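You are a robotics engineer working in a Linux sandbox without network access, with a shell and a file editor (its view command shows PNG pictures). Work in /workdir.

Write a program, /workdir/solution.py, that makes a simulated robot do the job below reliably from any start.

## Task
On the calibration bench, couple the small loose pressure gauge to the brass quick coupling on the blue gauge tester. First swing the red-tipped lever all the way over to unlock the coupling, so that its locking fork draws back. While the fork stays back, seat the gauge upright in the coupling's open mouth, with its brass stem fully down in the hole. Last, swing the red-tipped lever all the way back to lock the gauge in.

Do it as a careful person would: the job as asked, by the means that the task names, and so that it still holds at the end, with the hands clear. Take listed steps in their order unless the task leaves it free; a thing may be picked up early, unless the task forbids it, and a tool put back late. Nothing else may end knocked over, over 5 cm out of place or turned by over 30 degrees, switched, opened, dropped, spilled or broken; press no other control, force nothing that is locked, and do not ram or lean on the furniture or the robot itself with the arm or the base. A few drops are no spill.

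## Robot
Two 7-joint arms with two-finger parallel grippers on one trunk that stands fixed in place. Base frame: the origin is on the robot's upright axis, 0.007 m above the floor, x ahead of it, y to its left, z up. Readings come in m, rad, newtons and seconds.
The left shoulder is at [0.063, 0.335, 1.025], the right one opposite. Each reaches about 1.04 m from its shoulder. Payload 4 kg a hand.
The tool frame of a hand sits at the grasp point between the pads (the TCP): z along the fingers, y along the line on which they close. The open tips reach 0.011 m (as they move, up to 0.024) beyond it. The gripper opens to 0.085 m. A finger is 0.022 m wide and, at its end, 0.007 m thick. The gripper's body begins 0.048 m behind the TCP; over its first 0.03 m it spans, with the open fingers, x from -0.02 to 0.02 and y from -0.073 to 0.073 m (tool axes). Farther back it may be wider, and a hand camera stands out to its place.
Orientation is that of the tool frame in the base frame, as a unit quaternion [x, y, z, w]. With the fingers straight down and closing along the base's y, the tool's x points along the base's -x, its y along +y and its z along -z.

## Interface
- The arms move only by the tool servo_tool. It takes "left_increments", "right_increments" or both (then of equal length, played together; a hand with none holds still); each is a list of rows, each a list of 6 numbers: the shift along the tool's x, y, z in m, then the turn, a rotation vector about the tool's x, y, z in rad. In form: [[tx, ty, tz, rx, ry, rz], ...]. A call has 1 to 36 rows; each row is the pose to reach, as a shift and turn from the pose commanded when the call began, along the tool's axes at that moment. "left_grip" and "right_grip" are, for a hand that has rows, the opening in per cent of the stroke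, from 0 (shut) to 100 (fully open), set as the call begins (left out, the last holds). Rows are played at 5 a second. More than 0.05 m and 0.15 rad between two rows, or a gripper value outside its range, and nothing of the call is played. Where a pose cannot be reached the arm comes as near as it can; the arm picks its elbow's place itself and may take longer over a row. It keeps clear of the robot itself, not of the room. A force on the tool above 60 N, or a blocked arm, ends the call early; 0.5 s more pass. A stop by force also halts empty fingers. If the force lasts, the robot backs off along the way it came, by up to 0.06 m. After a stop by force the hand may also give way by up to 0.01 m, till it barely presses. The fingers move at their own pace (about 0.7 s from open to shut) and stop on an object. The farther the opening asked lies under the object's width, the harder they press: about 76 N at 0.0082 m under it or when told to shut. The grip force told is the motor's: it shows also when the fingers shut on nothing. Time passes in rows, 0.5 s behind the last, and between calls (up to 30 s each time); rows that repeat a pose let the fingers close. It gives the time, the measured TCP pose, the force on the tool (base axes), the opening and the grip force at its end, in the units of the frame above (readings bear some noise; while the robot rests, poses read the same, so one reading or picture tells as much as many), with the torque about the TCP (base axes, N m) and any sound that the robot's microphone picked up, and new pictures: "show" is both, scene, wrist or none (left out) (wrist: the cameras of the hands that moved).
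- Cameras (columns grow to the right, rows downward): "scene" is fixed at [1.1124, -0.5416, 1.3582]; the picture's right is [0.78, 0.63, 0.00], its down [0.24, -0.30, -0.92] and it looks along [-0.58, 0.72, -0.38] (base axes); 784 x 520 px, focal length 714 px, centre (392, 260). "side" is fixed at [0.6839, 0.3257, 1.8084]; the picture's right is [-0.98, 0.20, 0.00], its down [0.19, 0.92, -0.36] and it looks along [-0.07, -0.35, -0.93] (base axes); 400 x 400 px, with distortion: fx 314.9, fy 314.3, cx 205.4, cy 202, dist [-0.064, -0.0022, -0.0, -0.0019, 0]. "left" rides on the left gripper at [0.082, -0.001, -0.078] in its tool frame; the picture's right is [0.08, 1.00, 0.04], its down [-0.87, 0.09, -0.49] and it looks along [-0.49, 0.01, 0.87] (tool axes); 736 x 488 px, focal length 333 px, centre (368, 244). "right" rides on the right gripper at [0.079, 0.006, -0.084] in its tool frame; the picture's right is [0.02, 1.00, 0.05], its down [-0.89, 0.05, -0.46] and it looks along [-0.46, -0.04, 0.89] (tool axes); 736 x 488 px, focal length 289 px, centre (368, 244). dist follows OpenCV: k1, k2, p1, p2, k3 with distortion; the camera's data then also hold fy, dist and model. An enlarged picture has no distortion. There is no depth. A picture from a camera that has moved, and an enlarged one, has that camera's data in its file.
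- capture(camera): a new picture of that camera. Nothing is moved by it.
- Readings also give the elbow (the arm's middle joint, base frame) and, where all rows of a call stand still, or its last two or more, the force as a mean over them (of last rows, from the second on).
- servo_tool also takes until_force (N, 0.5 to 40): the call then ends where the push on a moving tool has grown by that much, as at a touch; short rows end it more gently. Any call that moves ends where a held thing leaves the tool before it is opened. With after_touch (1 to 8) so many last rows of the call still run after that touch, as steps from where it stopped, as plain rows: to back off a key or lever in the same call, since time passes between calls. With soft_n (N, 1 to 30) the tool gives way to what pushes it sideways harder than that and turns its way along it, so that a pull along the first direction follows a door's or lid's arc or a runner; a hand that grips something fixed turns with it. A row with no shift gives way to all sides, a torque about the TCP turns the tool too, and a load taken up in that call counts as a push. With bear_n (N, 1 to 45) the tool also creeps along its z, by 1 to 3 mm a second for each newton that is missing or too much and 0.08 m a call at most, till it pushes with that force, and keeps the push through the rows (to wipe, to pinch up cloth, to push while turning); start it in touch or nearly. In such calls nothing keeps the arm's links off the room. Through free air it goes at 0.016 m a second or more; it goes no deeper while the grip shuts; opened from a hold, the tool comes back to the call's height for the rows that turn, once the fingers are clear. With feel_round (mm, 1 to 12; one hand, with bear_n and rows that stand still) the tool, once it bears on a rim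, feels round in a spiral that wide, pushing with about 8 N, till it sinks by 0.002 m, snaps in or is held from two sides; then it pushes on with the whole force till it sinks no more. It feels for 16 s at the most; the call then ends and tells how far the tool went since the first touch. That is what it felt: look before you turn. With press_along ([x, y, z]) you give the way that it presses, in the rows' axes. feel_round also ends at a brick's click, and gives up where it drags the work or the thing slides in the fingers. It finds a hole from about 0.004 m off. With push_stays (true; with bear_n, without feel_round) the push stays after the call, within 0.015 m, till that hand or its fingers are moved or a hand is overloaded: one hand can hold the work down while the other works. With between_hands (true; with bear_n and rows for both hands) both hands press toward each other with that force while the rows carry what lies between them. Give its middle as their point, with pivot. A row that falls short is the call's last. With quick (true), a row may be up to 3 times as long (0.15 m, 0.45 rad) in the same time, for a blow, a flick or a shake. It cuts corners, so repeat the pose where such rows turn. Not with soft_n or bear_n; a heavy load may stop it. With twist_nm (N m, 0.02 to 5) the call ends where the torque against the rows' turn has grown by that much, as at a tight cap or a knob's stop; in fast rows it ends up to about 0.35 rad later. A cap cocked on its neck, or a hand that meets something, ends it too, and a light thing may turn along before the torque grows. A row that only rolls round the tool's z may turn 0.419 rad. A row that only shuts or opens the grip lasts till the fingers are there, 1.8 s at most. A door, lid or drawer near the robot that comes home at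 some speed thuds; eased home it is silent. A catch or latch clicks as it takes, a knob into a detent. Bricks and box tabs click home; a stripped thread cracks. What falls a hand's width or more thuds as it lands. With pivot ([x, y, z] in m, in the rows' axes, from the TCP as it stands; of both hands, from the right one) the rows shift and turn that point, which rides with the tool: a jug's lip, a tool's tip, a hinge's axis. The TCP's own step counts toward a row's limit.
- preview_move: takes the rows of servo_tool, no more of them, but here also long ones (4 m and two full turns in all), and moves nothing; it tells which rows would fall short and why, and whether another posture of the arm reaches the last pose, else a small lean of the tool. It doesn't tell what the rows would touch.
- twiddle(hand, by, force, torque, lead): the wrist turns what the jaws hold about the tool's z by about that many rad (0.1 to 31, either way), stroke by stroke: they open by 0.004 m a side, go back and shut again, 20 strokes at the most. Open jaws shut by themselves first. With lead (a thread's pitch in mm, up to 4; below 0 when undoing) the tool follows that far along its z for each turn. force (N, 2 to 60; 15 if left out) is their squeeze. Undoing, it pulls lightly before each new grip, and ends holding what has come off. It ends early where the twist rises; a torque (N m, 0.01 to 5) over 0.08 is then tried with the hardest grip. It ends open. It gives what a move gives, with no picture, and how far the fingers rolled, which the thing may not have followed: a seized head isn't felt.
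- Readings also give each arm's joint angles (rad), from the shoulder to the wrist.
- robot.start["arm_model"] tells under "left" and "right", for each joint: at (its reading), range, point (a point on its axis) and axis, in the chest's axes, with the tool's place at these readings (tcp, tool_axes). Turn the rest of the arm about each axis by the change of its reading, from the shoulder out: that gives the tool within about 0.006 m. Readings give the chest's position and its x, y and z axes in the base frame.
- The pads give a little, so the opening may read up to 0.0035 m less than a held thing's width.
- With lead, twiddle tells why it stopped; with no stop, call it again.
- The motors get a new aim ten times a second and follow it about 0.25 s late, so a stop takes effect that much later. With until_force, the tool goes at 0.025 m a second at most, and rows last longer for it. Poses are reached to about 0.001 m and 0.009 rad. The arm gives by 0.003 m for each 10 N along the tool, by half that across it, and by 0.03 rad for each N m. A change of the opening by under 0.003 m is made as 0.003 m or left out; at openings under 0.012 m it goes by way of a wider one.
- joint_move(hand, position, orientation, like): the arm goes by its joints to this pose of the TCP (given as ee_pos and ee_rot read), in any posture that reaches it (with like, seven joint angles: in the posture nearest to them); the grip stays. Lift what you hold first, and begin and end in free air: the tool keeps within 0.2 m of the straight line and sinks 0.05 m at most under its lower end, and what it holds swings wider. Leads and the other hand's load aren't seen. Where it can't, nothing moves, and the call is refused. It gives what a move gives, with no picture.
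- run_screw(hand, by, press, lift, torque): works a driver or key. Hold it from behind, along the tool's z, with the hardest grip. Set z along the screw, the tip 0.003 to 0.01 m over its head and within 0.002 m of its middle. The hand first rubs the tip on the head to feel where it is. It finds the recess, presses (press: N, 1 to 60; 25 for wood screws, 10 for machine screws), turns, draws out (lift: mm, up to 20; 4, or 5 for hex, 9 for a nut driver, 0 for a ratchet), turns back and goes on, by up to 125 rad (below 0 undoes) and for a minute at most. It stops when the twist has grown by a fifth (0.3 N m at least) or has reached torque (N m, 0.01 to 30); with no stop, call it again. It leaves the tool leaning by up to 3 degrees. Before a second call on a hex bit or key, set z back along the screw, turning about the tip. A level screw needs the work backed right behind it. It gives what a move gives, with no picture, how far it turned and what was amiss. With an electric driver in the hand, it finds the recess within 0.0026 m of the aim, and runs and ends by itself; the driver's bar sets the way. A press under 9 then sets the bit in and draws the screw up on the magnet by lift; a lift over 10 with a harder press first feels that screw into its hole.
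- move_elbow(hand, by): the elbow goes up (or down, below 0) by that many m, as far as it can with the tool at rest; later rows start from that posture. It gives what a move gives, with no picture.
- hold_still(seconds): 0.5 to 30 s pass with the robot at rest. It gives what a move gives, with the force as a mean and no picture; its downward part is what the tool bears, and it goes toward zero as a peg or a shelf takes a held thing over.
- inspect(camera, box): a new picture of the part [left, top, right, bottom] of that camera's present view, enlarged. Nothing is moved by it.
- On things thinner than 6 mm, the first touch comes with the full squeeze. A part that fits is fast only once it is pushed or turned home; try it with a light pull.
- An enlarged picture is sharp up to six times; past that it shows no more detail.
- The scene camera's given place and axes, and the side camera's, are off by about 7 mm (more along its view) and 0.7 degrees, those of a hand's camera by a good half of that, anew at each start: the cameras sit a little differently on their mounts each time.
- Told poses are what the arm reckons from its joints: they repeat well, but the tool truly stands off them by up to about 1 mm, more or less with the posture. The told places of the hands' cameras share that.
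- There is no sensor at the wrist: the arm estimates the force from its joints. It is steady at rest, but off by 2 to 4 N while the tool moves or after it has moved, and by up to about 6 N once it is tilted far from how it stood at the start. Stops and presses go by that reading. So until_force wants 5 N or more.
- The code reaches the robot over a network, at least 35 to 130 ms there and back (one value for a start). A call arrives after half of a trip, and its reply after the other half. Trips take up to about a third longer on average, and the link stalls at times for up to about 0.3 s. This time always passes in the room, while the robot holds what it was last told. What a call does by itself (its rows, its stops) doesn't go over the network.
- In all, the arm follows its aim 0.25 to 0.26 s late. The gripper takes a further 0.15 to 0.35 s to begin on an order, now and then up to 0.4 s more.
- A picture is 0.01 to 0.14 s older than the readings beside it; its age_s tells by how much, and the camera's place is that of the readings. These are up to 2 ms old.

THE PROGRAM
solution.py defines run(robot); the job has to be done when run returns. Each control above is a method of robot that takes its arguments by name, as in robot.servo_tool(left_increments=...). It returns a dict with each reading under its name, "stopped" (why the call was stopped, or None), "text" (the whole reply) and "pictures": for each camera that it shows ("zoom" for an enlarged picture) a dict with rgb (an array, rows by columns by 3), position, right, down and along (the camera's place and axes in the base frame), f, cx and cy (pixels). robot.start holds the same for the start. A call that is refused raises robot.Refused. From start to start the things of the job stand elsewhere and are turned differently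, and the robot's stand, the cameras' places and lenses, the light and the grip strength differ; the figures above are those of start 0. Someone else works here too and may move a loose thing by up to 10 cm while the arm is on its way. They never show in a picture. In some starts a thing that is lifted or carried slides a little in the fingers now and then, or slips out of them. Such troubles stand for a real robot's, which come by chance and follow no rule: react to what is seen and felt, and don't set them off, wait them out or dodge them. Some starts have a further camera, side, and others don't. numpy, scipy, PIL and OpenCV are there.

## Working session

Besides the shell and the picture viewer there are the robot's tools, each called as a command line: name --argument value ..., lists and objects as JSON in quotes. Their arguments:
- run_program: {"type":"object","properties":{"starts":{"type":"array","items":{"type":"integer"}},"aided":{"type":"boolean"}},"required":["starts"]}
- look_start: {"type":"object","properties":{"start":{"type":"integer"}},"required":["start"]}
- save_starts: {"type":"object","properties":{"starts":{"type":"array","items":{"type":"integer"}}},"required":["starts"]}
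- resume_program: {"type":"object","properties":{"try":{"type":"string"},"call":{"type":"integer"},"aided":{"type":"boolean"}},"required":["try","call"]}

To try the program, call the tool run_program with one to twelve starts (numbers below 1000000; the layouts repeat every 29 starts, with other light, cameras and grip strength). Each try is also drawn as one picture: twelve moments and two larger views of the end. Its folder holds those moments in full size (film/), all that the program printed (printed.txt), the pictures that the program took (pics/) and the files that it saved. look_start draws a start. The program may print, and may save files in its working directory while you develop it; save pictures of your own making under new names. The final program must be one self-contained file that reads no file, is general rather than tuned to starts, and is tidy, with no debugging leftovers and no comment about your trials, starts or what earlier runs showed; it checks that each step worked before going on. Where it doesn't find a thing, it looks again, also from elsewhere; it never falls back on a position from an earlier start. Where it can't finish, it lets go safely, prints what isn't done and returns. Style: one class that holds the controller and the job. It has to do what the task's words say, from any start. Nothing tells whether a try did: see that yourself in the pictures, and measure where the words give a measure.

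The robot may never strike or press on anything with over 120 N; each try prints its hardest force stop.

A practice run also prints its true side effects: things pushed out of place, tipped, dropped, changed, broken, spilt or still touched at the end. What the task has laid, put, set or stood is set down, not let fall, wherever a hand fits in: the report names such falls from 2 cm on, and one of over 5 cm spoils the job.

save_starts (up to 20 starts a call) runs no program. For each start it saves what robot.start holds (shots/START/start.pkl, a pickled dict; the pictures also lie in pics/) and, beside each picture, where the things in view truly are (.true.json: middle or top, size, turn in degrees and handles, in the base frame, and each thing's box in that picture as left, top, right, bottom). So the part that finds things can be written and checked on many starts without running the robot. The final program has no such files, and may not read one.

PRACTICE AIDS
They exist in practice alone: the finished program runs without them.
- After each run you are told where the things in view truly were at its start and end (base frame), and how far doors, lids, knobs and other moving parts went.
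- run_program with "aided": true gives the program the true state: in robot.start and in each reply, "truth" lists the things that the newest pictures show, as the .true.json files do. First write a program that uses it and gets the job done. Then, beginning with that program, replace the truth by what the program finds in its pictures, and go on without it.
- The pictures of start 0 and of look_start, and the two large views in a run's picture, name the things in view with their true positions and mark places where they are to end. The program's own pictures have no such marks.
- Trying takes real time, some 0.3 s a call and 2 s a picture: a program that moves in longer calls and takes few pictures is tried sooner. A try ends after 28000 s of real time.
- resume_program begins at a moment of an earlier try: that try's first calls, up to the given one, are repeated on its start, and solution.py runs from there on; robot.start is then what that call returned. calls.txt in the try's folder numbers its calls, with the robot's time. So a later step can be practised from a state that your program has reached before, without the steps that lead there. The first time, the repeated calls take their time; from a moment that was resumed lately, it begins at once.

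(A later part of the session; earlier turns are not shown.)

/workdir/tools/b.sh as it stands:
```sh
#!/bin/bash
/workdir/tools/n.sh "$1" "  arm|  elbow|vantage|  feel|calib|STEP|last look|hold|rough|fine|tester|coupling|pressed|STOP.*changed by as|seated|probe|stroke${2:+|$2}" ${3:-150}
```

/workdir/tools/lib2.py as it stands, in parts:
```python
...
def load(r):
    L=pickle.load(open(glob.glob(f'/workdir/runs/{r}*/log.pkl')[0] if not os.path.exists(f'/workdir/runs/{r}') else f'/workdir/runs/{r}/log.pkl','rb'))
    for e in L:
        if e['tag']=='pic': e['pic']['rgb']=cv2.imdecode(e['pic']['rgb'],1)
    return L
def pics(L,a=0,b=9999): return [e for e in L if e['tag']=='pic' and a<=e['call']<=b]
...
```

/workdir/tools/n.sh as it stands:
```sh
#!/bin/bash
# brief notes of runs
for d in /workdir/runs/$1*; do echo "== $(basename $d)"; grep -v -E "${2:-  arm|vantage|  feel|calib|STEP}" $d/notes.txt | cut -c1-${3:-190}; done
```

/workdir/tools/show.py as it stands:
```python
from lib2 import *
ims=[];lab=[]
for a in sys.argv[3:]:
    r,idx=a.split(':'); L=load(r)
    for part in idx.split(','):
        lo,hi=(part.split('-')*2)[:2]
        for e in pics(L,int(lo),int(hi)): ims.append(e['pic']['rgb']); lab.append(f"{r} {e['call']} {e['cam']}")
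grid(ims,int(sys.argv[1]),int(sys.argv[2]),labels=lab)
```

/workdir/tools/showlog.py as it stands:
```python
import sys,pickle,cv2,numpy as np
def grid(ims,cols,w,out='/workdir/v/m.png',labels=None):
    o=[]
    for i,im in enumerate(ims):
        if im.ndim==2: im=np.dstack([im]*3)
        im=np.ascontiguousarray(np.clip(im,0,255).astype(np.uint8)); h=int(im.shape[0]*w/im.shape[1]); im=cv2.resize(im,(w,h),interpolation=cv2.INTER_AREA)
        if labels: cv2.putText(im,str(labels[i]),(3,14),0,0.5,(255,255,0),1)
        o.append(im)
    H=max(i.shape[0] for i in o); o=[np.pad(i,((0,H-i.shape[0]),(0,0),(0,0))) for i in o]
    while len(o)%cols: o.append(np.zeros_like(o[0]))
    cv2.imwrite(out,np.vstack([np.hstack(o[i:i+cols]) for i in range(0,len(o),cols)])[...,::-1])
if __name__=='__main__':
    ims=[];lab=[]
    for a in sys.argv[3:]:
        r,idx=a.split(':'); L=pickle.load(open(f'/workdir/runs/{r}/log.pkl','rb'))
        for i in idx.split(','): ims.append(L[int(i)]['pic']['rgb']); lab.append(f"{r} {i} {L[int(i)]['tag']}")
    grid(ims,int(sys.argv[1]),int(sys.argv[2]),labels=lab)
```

run_program --starts '[18,19,23,24,45]' --aided true

```text
start 18: the program ran to its end; ended at 321 s after 173 calls; force stops 0; side effects: none; picture: runs/022_start18/film.png
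truly, at the start (base frame, m): gauge comparator port lock middle [0.777, -0.243, 0.94], turned to 80.0 degrees (shut 0.0, open 80.0); pressure gauge middle [0.798, -0.319, 0.9], turned 94.0 degrees; gauge comparator test port top [0.837, -0.22, 0.949], turned -129.0 degrees; temperature probe middle [0.467, -0.41, 0.927], turned -129.0 degrees; temperature probe middle [0.511, -0.355, 0.927], turned -129.0 degrees; temperature probe middle [0.423, -0.465, 0.927], turned -129.0 degrees; dry block calibrator power switch middle [0.589, -0.454, 0.899], turned to -0.0 degrees (shut 0.0, open 56.0); gauge comparator screw pump middle [0.701, 0.018, 0.991], turned to -0.0 degrees (shut 0.0, open 3600.0); dry block calibrator heat knob middle [0.552, -0.507, 0.901], turned to 0.0 degrees (shut 0.0, open 120.0)
truly, at the end (base frame, m): gauge comparator port lock middle [0.777, -0.243, 0.94], turned to 80.0 degrees (shut 0.0, open 80.0); pressure gauge middle [0.836, -0.22, 1.0], turned 102.0 degrees; gauge comparator test port top [0.837, -0.22, 0.949], turned -129.0 degrees; temperature probe middle [0.423, -0.465, 0.927], turned -129.0 degrees; temperature probe middle [0.467, -0.41, 0.927], turned -129.0 degrees; temperature probe middle [0.511, -0.355, 0.927], turned -129.0 degrees; dry block calibrator heat knob middle [0.552, -0.507, 0.901], turned to 0.0 degrees (shut 0.0, open 120.0); dry block calibrator power switch middle [0.589, -0.454, 0.899], turned to -0.0 degrees (shut 0.0, open 56.0)
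truly, parts that move: gauge comparator port lock turns from 0 (shut) to 80 (open) degrees: 80 at the start, 0 to 80 on the way, 80 at the end; dry block calibrator power switch turns from 0 (shut) to 56 (open) degrees: -0 at the start, -0 to -0 on the way, -0 at the end; gauge comparator screw pump turns from 0 (shut) to 3600 (open) degrees: -0 at the start, -0 to -0 on the way, -0 at the end; dry block calibrator heat knob turns from 0 (shut) to 120 (open) degrees: 0 at the start, 0 to 0 on the way, 0 at the end; gauge comparator locking fork slides from 0 (shut) to 18 (open) mm: 18 at the start, 0 to 18 on the way, 18 at the end; gauge comparator vent valve turns from 0 (shut) to 90 (open) degrees: 0 at the start, 0 to 0 on the way, 0 at the end; vibration calibrator power switch turns from 0 (shut) to 56 (open) degrees: -0 at the start, -0 to -0 on the way, -0 at the end; calibration bench gauges drawer slides from 0 (shut) to 326 (open) mm: 0 at the start, 0 to 0 on the way, 0 at the end

start 19: the program ran to its end; ended at 360 s after 178 calls; force stops 0; side effects: none; picture: runs/022_start19/film.png
truly, at the start (base frame, m): gauge comparator port lock middle [0.808, 0.005, 0.95], turned to 80.0 degrees (shut 0.0, open 80.0); pressure gauge middle [0.583, -0.234, 0.911], turned -87.0 degrees; gauge comparator test port top [0.844, 0.058, 0.96], turned -94.0 degrees; gauge comparator screw pump middle [0.598, 0.177, 1.002], turned to -0.0 degrees (shut 0.0, open 3600.0); temperature probe middle [0.615, -0.365, 0.938], turned -82.0 degrees; temperature probe middle [0.681, -0.252, 0.938], turned -44.0 degrees; temperature probe middle [0.676, -0.317, 0.938], turned -118.0 degrees; dry block calibrator power switch middle [0.772,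 -0.275, 0.909], turned to -0.0 degrees (shut 0.0, open 56.0)
truly, at the end (base frame, m): gauge comparator port lock middle [0.808, 0.005, 0.95], turned to 80.0 degrees (shut 0.0, open 80.0); pressure gauge middle [0.844, 0.057, 1.011], turned -24.0 degrees; gauge comparator test port top [0.844, 0.058, 0.96], turned -94.0 degrees; temperature probe middle [0.615, -0.365, 0.938], turned -82.0 degrees; temperature probe middle [0.676, -0.317, 0.938], turned -118.0 degrees; temperature probe middle [0.681, -0.252, 0.938], turned -44.0 degrees; gauge comparator screw pump middle [0.598, 0.177, 1.002], turned to -0.0 degrees (shut 0.0, open 3600.0)
truly, parts that move: gauge comparator port lock turns from 0 (shut) to 80 (open) degrees: 80 at the start, 0 to 80 on the way, 80 at the end; gauge comparator screw pump turns from 0 (shut) to 3600 (open) degrees: -0 at the start, -0 to -0 on the way, -0 at the end; dry block calibrator power switch turns from 0 (shut) to 56 (open) degrees: -0 at the start, -0 to -0 on the way, -0 at the end; dry block calibrator heat knob turns from 0 (shut) to 120 (open) degrees: 0 at the start, 0 to 0 on the way, 0 at the end; gauge comparator locking fork slides from 0 (shut) to 18 (open) mm: 18 at the start, 0 to 18 on the way, 18 at the end; gauge comparator vent valve turns from 0 (shut) to 90 (open) degrees: 0 at the start, 0 to 0 on the way, 0 at the end; calibration bench gauges drawer slides from 0 (shut) to 326 (open) mm: 0 at the start, 0 to 0 on the way, 0 at the end; vibration calibrator power switch turns from 0 (shut) to 56 (open) degrees: -0 at the start, -0 to -0 on the way, -0 at the end

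start 23: the program ran to its end; ended at 349 s after 186 calls; force stops 0; side effects: none; picture: runs/022_start23/film.png
truly, at the start (base frame, m): gauge comparator port lock middle [0.806, -0.02, 0.942], turned to 80.0 degrees (shut 0.0, open 80.0); pressure gauge middle [0.575, -0.282, 0.902], turned 98.0 degrees; gauge comparator test port top [0.841, 0.035, 0.951], turned -92.0 degrees; gauge comparator screw pump middle [0.59, 0.145, 0.993], turned to -0.0 degrees (shut 0.0, open 3600.0); temperature probe middle [0.638, -0.277, 0.929], turned -107.0 degrees; temperature probe middle [0.675, -0.341, 0.929], turned -99.0 degrees; temperature probe middle [0.653, -0.408, 0.929], turned -92.0 degrees; gauge comparator vent valve middle [0.733, 0.249, 0.919], turned to 0.0 degrees (shut 0.0, open 90.0); dry block calibrator power switch middle [0.78, -0.301, 0.901], turned to -0.0 degrees (shut 0.0, open 56.0)
truly, at the end (base frame, m): gauge comparator port lock middle [0.806, -0.02, 0.942], turned to 80.0 degrees (shut 0.0, open 80.0); pressure gauge middle [0.84, 0.035, 1.002], turned 158.0 degrees; gauge comparator test port top [0.841, 0.035, 0.951], turned -92.0 degrees; temperature probe middle [0.653, -0.408, 0.929], turned -92.0 degrees; temperature probe middle [0.675, -0.341, 0.929], turned -99.0 degrees; temperature probe middle [0.638, -0.277, 0.929], turned -107.0 degrees
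truly, parts that move: gauge comparator port lock turns from 0 (shut) to 80 (open) degrees: 80 at the start, -0 to 80 on the way, 80 at the end; gauge comparator screw pump turns from 0 (shut) to 3600 (open) degrees: -0 at the start, -0 to -0 on the way, -0 at the end; gauge comparator vent valve turns from 0 (shut) to 90 (open) degrees: 0 at the start, 0 to 0 on the way, 0 at the end; dry block calibrator power switch turns from 0 (shut) to 56 (open) degrees: -0 at the start, -0 to -0 on the way, -0 at the end; dry block calibrator heat knob turns from 0 (shut) to 120 (open) degrees: 0 at the start, 0 to 0 on the way, 0 at the end; gauge comparator locking fork slides from 0 (shut) to 18 (open) mm: 18 at the start, 0 to 18 on the way, 18 at the end; calibration bench gauges drawer slides from 0 (shut) to 326 (open) mm: 0 at the start, 0 to 0 on the way, 0 at the end; calibration bench sensors drawer slides from 0 (shut) to 326 (open) mm: 0 at the start, 0 to 0 on the way, 0 at the end

start 24: the program ran to its end; ended at 375 s after 201 calls; force stops 0; side effects: none; picture: runs/022_start24/film.png
truly, at the start (base frame, m): gauge comparator port lock middle [0.588, 0.479, 0.947], turned to 80.0 degrees (shut 0.0, open 80.0); pressure gauge middle [0.768, 0.508, 0.908], turned 81.0 degrees; gauge comparator test port top [0.578, 0.543, 0.957], turned -51.0 degrees; gauge comparator screw pump middle [0.318, 0.459, 0.999], turned to -0.0 degrees (shut 0.0, open 3600.0); gauge comparator vent valve middle [0.355, 0.632, 0.925], turned to 0.0 degrees (shut 0.0, open 90.0); gauge comparator locking fork middle [0.57, 0.553, 0.967], slid to 0.018 (shut 0.0, open 0.018); temperature probe middle [0.643, 0.196, 0.935], turned -51.0 degrees;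 temperature probe middle [0.687, 0.141, 0.935], turned -51.0 degrees; temperature probe middle [0.732, 0.087, 0.935], turned -51.0 degrees
truly, at the end (base frame, m): gauge comparator port lock middle [0.588, 0.479, 0.947], turned to 80.0 degrees (shut 0.0, open 80.0); pressure gauge middle [0.577, 0.542, 1.008], turned 100.0 degrees; gauge comparator test port top [0.578, 0.543, 0.957], turned -51.0 degrees; gauge comparator screw pump middle [0.318, 0.459, 0.999], turned to -0.0 degrees (shut 0.0, open 3600.0); gauge comparator locking fork middle [0.57, 0.553, 0.967], slid to 0.018 (shut 0.0, open 0.018); gauge comparator vent valve middle [0.355, 0.632, 0.925], turned to 0.0 degrees (shut 0.0, open 90.0)
truly, parts that move: gauge comparator port lock turns from 0 (shut) to 80 (open) degrees: 80 at the start, -0 to 80 on the way, 80 at the end; gauge comparator screw pump turns from 0 (shut) to 3600 (open) degrees: -0 at the start, -0 to -0 on the way, -0 at the end; gauge comparator vent valve turns from 0 (shut) to 90 (open) degrees: 0 at the start, 0 to 0 on the way, 0 at the end; gauge comparator locking fork slides from 0 (shut) to 18 (open) mm: 18 at the start, -0 to 18 on the way, 18 at the end; dry block calibrator power switch turns from 0 (shut) to 56 (open) degrees: -0 at the start, -0 to -0 on the way, -0 at the end; dry block calibrator heat knob turns from 0 (shut) to 120 (open) degrees: 0 at the start, 0 to 0 on the way, 0 at the end; calibration bench gauges drawer slides from 0 (shut) to 326 (open) mm: 0 at the start, 0 to 0 on the way, 0 at the end; calibration bench sensors drawer slides from 0 (shut) to 326 (open) mm: 0 at the start, 0 to 0 on the way, 0 at the end

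start 45: the program ran to its end; ended at 340 s after 186 calls; force stops 0; side effects: none; picture: runs/022_start45/film.png
truly, at the start (base frame, m): gauge comparator port lock middle [0.852, 0.007, 0.943], turned to 80.0 degrees (shut 0.0, open 80.0); pressure gauge middle [0.949, -0.071, 0.903], turned -104.0 degrees; gauge comparator test port top [0.883, 0.064, 0.952], turned -88.0 degrees; gauge comparator screw pump middle [0.625, 0.157, 0.994], turned to -0.0 degrees (shut 0.0, open 3600.0); temperature probe middle [0.721, -0.251, 0.93], turned -88.0 degrees
truly, at the end (base frame, m): gauge comparator port lock middle [0.852, 0.007, 0.943], turned to 80.0 degrees (shut 0.0, open 80.0); pressure gauge middle [0.882, 0.064, 1.003], turned -109.0 degrees; gauge comparator test port top [0.883, 0.064, 0.952], turned -88.0 degrees; temperature probe middle [0.725, -0.391, 0.93], turned -88.0 degrees; temperature probe middle [0.723, -0.321, 0.93], turned -88.0 degrees; temperature probe middle [0.721, -0.251, 0.93], turned -88.0 degrees
truly, parts that move: gauge comparator port lock turns from 0 (shut) to 80 (open) degrees: 80 at the start, -0 to 80 on the way, 80 at the end; gauge comparator screw pump turns from 0 (shut) to 3600 (open) degrees: -0 at the start, -0 to -0 on the way, -0 at the end; dry block calibrator power switch turns from 0 (shut) to 56 (open) degrees: -0 at the start, -0 to -0 on the way, -0 at the end; dry block calibrator heat knob turns from 0 (shut) to 120 (open) degrees: 0 at the start, 0 to 0 on the way, 0 at the end; gauge comparator locking fork slides from 0 (shut) to 18 (open) mm: 18 at the start, -0 to 18 on the way, 18 at the end; gauge comparator vent valve turns from 0 (shut) to 90 (open) degrees: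 0 at the start, 0 to 0 on the way, 0 at the end; calibration bench gauges drawer slides from 0 (shut) to 326 (open) mm: 0 at the start, 0 to 0 on the way, 0 at the end; calibration bench sensors drawer slides from 0 (shut) to 326 (open) mm: 0 at the start, 0 to 0 on the way, 0 at the end
```

```bash
cd /workdir && tools/b.sh 022 "" 140; grep -c pressed runs/022*/notes.txt
```

```text
== 022_start18
32/24 SHORT right hand would fall short: row 15, 16 (row 15: joint 1, 6 at its end (1 is at the shoulder); short by 0.012 m and 0.052 rad; a
153/87 pick right 0.068 1.6 cost 4.1 (az 16 tilt 52 roll 19) seat (az 24 tilt 52 roll 19)
206/114 held 0.5 at [-1.1 -0.4 203.5] tilt 1.0 yaw -78.9 off [-1.4 0.6 0.6] foot [-0.7 1.3 0.7] stem 0.337 | err [0.2 -0.4 0.4] tilt 1 yaw 1
== 022_start19
183/92 pick left 0.024 0 cost 0.365 (az -87 tilt 50 roll 0) seat (az -24 tilt 50 roll -0)
238/120 held 0.535 at [-0.2 -0.0 202.4] tilt 0.298 yaw 155.8 off [-0.4 0.3 0.1] foot [-0.2 0.2 0.1] stem 0.347 | err [0.3 -0.1 0.6] tilt 0 y
== 022_start23
158/86 pick left 0.024 0.8 cost 1.7 (az -82 tilt 60 roll 0) seat (az -22 tilt 60 roll 0)
206/106 STOP stopped in row 6 (left hand): the arm was blocked; the commanded pose  [1.8 4.1 0.5]
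218/115 held 0.0802 at [15.0 9.4 232.1] tilt 56.2 yaw -22.0 off [14.5 9.6 5.4] foot [-39.9 31.6 35.6] stem 0.0824 | err [-1.7 16.0 52.0] til
218/115 held 0.599 at [3.9 -2.1 188.2] tilt 0.324 yaw -22.1 off [2.9 -1.5 -38.6] foot [1.3 -0.8 -38.6] stem 0.315 | err [-0.1 -0.4 0.4] tilt
230/125 held 0.578 at [0.1 0.1 201.2] tilt 0.146 yaw -22.2 off [-0.1 0.3 -0.1] foot [-0.0 0.3 -0.1] stem 0.32 | err [0.0 0.4 0.4] tilt 0 yaw
327/173 STOP stopped in row 6 (right hand): the arm was blocked; the commanded pose [-0.6 -4.6 2.4]
== 022_start24
70/40 SHORT left hand would fall short: row 11, 12, 13, 14, 15, 16 (row 11: joint 1 at its end (1 is at the shoulder); short by 0.012 m and 
168/96 pick left 0.068 1.1 cost 1.3 (az -9 tilt 40 roll 0) seat (az 9 tilt 40 roll -0)
206/121 held 0.473 at [-0.1 0.4 201.0] tilt 0.392 yaw -80.4 off [-0.3 -0.6 0.8] foot [-0.6 -0.5 0.8] stem 0.429 | err [-0.1 -0.1 0.7] tilt 0
== 022_start45
125/79 pick right 0.068 2.7 cost 5.7 (az 17 tilt 63 roll 53) seat (az 12 tilt 63 roll 53)
172/101 NO WAY left
179/104 NO WAY left
179/104 SHUN left (az -3 tilt 88 roll 0)
179/104 NO WAY left
180/105 NO WAY left
180/105 SHUN left (az -3 tilt 88 roll 0)
191/111 held 0.524 at [0.2 -0.8 203.0] tilt 1.3 yaw 73.6 off [1.7 -0.6 -0.6] foot [1.9 -1.7 -0.5] stem 0.467 | err [1.2 0.4 -1.0] tilt 1 yaw
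runs/022_start18/notes.txt:1
runs/022_start19/notes.txt:1
runs/022_start23/notes.txt:1
runs/022_start24/notes.txt:1
runs/022_start45/notes.txt:1
```

```bash
cd /workdir && sed -n '/^158\/86 pick/,/^240/p' runs/022_start23/notes.txt | grep -v vantage | cut -c1-130; grep -B4 -A2 "^327/173" runs/022_start23/notes.txt | cut -c1-130; sed -n 100,118p runs/022_start23/calls.txt | tr '\n' ';'; cd tools; python3 - <<'EOF'
from lib2 import *
L=load('022_start23')
for e in pics(L,100,126): print(e['call'],e['readings']['left_ee_pos'],e['readings']['left_joint angles'],e['readings']['left_opening'],e['truth']['pressure gauge']['centre'])
EOF
python3 show.py 4 400 022_start23:107-125
```

```text
158/86 pick left 0.024 0.8 cost 1.7 (az -82 tilt 60 roll 0) seat (az -22 tilt 60 roll 0)
177/90   arm right [-0.2 -0.2 0.0 1.5 -0.0 1.0 0.0] elbow z 143.9 off 0.638 0.207
188/96   arm left [0.2 0.9 -0.7 1.4 -0.9 0.4 1.8] elbow z 127.8 off 3.8 0.447
188/97 last look 4 0.627 [0.1 0.1 0.1]
194/99 hold 0.0239 23.3 [2.0 3.6 0.9] [-0.5 -0.3 0.3]
204/105   arm left [0.4 0.7 0.1 1.3 -0.8 0.1 0.7] elbow z 135.6 off 9.5 1.4
206/106 STOP stopped in row 6 (left hand): the arm was blocked; the commanded pose  [1.8 4.1 0.5]
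214/110   arm right [0.1 0.6 -0.7 2.0 2.3 0.8 -2.3] elbow z 136.8 off 0.741 0.216
218/114   arm right [-0.3 0.9 -0.7 1.1 2.7 -0.8 -1.9] elbow z 130.4 off 0.575 0.418
218/115 coupling 0.431 [841.0 34.9 851.3] -2.4 err [-0.0 -0.1 0.3] -0.0806 lever 0 1 true 0.1
218/115 held 0.0802 at [15.0 9.4 232.1] tilt 56.2 yaw -22.0 off [14.5 9.6 5.4] foot [-39.9 31.6 35.6] stem 0.0824 | err [-1.7 16.0
218/115 held 0.599 at [3.9 -2.1 188.2] tilt 0.324 yaw -22.1 off [2.9 -1.5 -38.6] foot [1.3 -0.8 -38.6] stem 0.315 | err [-0.1 -0.4
226/120   elbow right 0.0512 [0.3 0.5 -0.4 2.0 2.4 0.7 -2.5] 138.8 0.516
226/120   arm right [0.3 0.5 -0.4 2.0 2.4 0.7 -2.5] elbow z 138.8 off 0.516 0.37
230/124   arm right [-0.4 0.9 -0.7 1.1 2.8 -0.8 -1.9] elbow z 130.0 off 1.1 0.307
230/125 coupling 0.451 [840.9 35.2 851.2] -2.4 err [-0.1 0.2 0.2] -0.0806 lever 0 1 true 0.1
230/125 held 0.578 at [0.1 0.1 201.2] tilt 0.146 yaw -22.2 off [-0.1 0.3 -0.1] foot [-0.0 0.3 -0.1] stem 0.32 | err [0.0 0.4 0.4] 
238/127 STOP stopped in row 24 (left hand): the force on the tool changed by as muc [3.0 3.2 1.2]
238/127 pressed [-0.1 0.3 -0.0] [3.0 3.2 1.2] [0.8 0.0 1.0]
238/128 last look 4 0.652 [0.1 0.1 0.0]
260/134   arm right [-0.2 -0.2 0.0 1.5 0.0 1.0 0.0] elbow z 144.0 off 0.256 0.202
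262/136   arm left [0.8 0.6 0.1 1.9 -1.1 -0.6 0.7] elbow z 137.8 off 0.686 0.14
272/141   elbow left 0.136 [-0.3 0.6 -0.2 1.7 -1.5 0.8 2.1] 137.4 1.1
272/141   arm left [-0.3 0.6 -0.2 1.7 -1.5 0.8 2.1] elbow z 137.4 off 1.1 0.118
272/142 coupling 0.47 [840.7 34.8 851.2] -2.4 err [-0.3 -0.3 0.2] -0.0806 lever 0 0.93 true 0.1
272/142 seated 0.605 at [-0.8 0.4 168.0] tilt 0 yaw -22.2 off [-0.9 -0.0 0.0] foot [-0.9 -0.0 0.0] | err [-0.0 0.2 0.2] tilt 0 yaw
272/142 STEP locking the gauge in
272/142 stroke right 0 28.0 cost 4.2 (az 28 tilt 50 roll 0)
287/150   arm right [0.2 0.7 -0.3 1.3 0.2 0.3 0.1] elbow z 135.0 off 3.2 0.398
287/151 last look 3 0.589 [-0.2 -0.3 -0.1]
293/153 hold 0.0177 39.8 [0.7 -0.5 1.1] [-0.3 0.1 -0.1]
297/154   feel 27.7 aim 28.0 true 27.6 F [0.8 -3.9 -0.2] M [0.8 0.2 0.4]
301/156 stroke right 27.7 80.0 cost 3.4 (az -2 tilt 38 roll -0)
307/160   arm right [0.9 0.9 0.9 0.9 -0.4 0.9 -0.3] elbow z 128.9 off 0.741 0.193
307/161 last look 3 0.674 [0.4 -0.6 0.2]
312/163 hold 0.0179 39.7 [-0.5 1.1 -0.2] [-0.6 -0.2 0.1]
317/164   feel 77.8 aim 80.0 true 76.8 F [3.6 -4.8 2.0] M [0.9 0.1 0.1]
317/165   feel 80.0 aim 82.0 true 78.9 F [4.9 -5.6 2.4] M [1.0 0.2 0.5]
318/166   feel 81.1 aim 84.0 true 80.0 F [6.5 -5.6 0.6] M [0.4 0.3 0.2]
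319/167   feel 81.8 aim 86.0 true 80.0 F [9.3 -3.1 1.1] M [0.3 0.4 0.2]
320/168   feel 82.3 aim 88.0 true 80.0 F [9.4 -4.6 3.0] M [0.6 0.2 0.1]
321/169   feel 83.0 aim 90.0 true 80.0 F [11.2 -3.2 0.4] M [0.5 0.4 0.1]
321/170   feel 83.2 aim 92.0 true 80.0 F [16.3 -6.7 6.2] M [1.2 2.2 0.5]
322/171   feel 82.8 aim 94.0 true 79.4 F [19.4 -4.9 6.5] M [-0.2 1.9 0.2]
327/173 STOP stopped in row 6 (right hand): the arm was blocked; the commanded pose [-0.6 -4.6 2.4]
332/176   elbow right 0.196 [0.9 1.0 0.3 1.7 -0.8 -1.3 0.1] 125.0 0.513
335/177   arm right [0.7 0.5 0.2 2.0 -0.5 -0.5 0.3] elbow z 139.4 off 1.2 0.164
342/182   elbow right 0.102 [-0.2 0.8 -0.3 1.1 -0.8 0.9 1.5] 132.3 1.2
342/182   arm right [-0.2 0.8 -0.3 1.1 -0.8 0.9 1.5] elbow z 132.3 off 1.2 0.2
342/183 coupling 0.427 [841.1 35.0 851.1] -2.4 err [0.1 0.0 0.1] -0.0806 lever 80.0 0.977 true 80.0
342/183 seated 0.613 at [-0.7 0.3 168.2] tilt 0 yaw -22.3 off [-0.6 0.1 0.1] foot [-0.6 0.1 0.1] | err [0.3 0.3 0.3] tilt 0 yaw 15
320/168   feel 82.3 aim 88.0 true 80.0 F [9.4 -4.6 3.0] M [0.6 0.2 0.1]
321/169   feel 83.0 aim 90.0 true 80.0 F [11.2 -3.2 0.4] M [0.5 0.4 0.1]
321/170   feel 83.2 aim 92.0 true 80.0 F [16.3 -6.7 6.2] M [1.2 2.2 0.5]
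322/171   feel 82.8 aim 94.0 true 79.4 F [19.4 -4.9 6.5] M [-0.2 1.9 0.2]
327/173 STOP stopped in row 6 (right hand): the arm was blocked; the commanded pose [-0.6 -4.6 2.4]
327/173 vantage right 11.9 36.0 0.27 cost 0.00599 0.0386
332/176   elbow right 0.196 [0.9 1.0 0.3 1.7 -0.8 -1.3 0.1] 125.0 0.513
335/177   arm right [0.7 0.5 0.2 2.0 -0.5 -0.5 0.3] elbow z 139.4 off 1.2 0.164
100 195.8 s servo_tool;101 195.9 s preview_move;102 197.9 s servo_tool;103 200.1 s servo_tool;104 202.1 s servo_tool;105 204.1 s servo_tool;106 206.5 s servo_tool;107 206.6 s preview_move;108 208.8 s servo_tool;109 211.5 s servo_tool;110 213.7 s servo_tool;111 213.9 s inspect;112 214.0 s preview_move;113 215.8 s servo_tool;114 217.7 s servo_tool;115 217.8 s inspect;116 220.5 s servo_tool;117 220.6 s preview_move;118 222.5 s servo_tool;111 [0.8274, 0.04, 1.0865] [0.398, 0.661, 0.093, 1.316, -0.749, 0.119, 0.726] 0.0239 [0.845, 0.033, 1.022]
115 [0.8272, 0.0401, 1.0865] [0.396, 0.661, 0.089, 1.316, -0.749, 0.117, 0.728] 0.0239 [0.845, 0.033, 1.022]
121 [0.8236, 0.0424, 1.0995] [0.422, 0.639, 0.14, 1.309, -0.74, 0.159, 0.7] 0.0239 [0.841, 0.035, 1.035]
125 [0.8237, 0.0424, 1.0997] [0.422, 0.639, 0.14, 1.309, -0.74, 0.159, 0.7] 0.0239 [0.841, 0.035, 1.035]
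```

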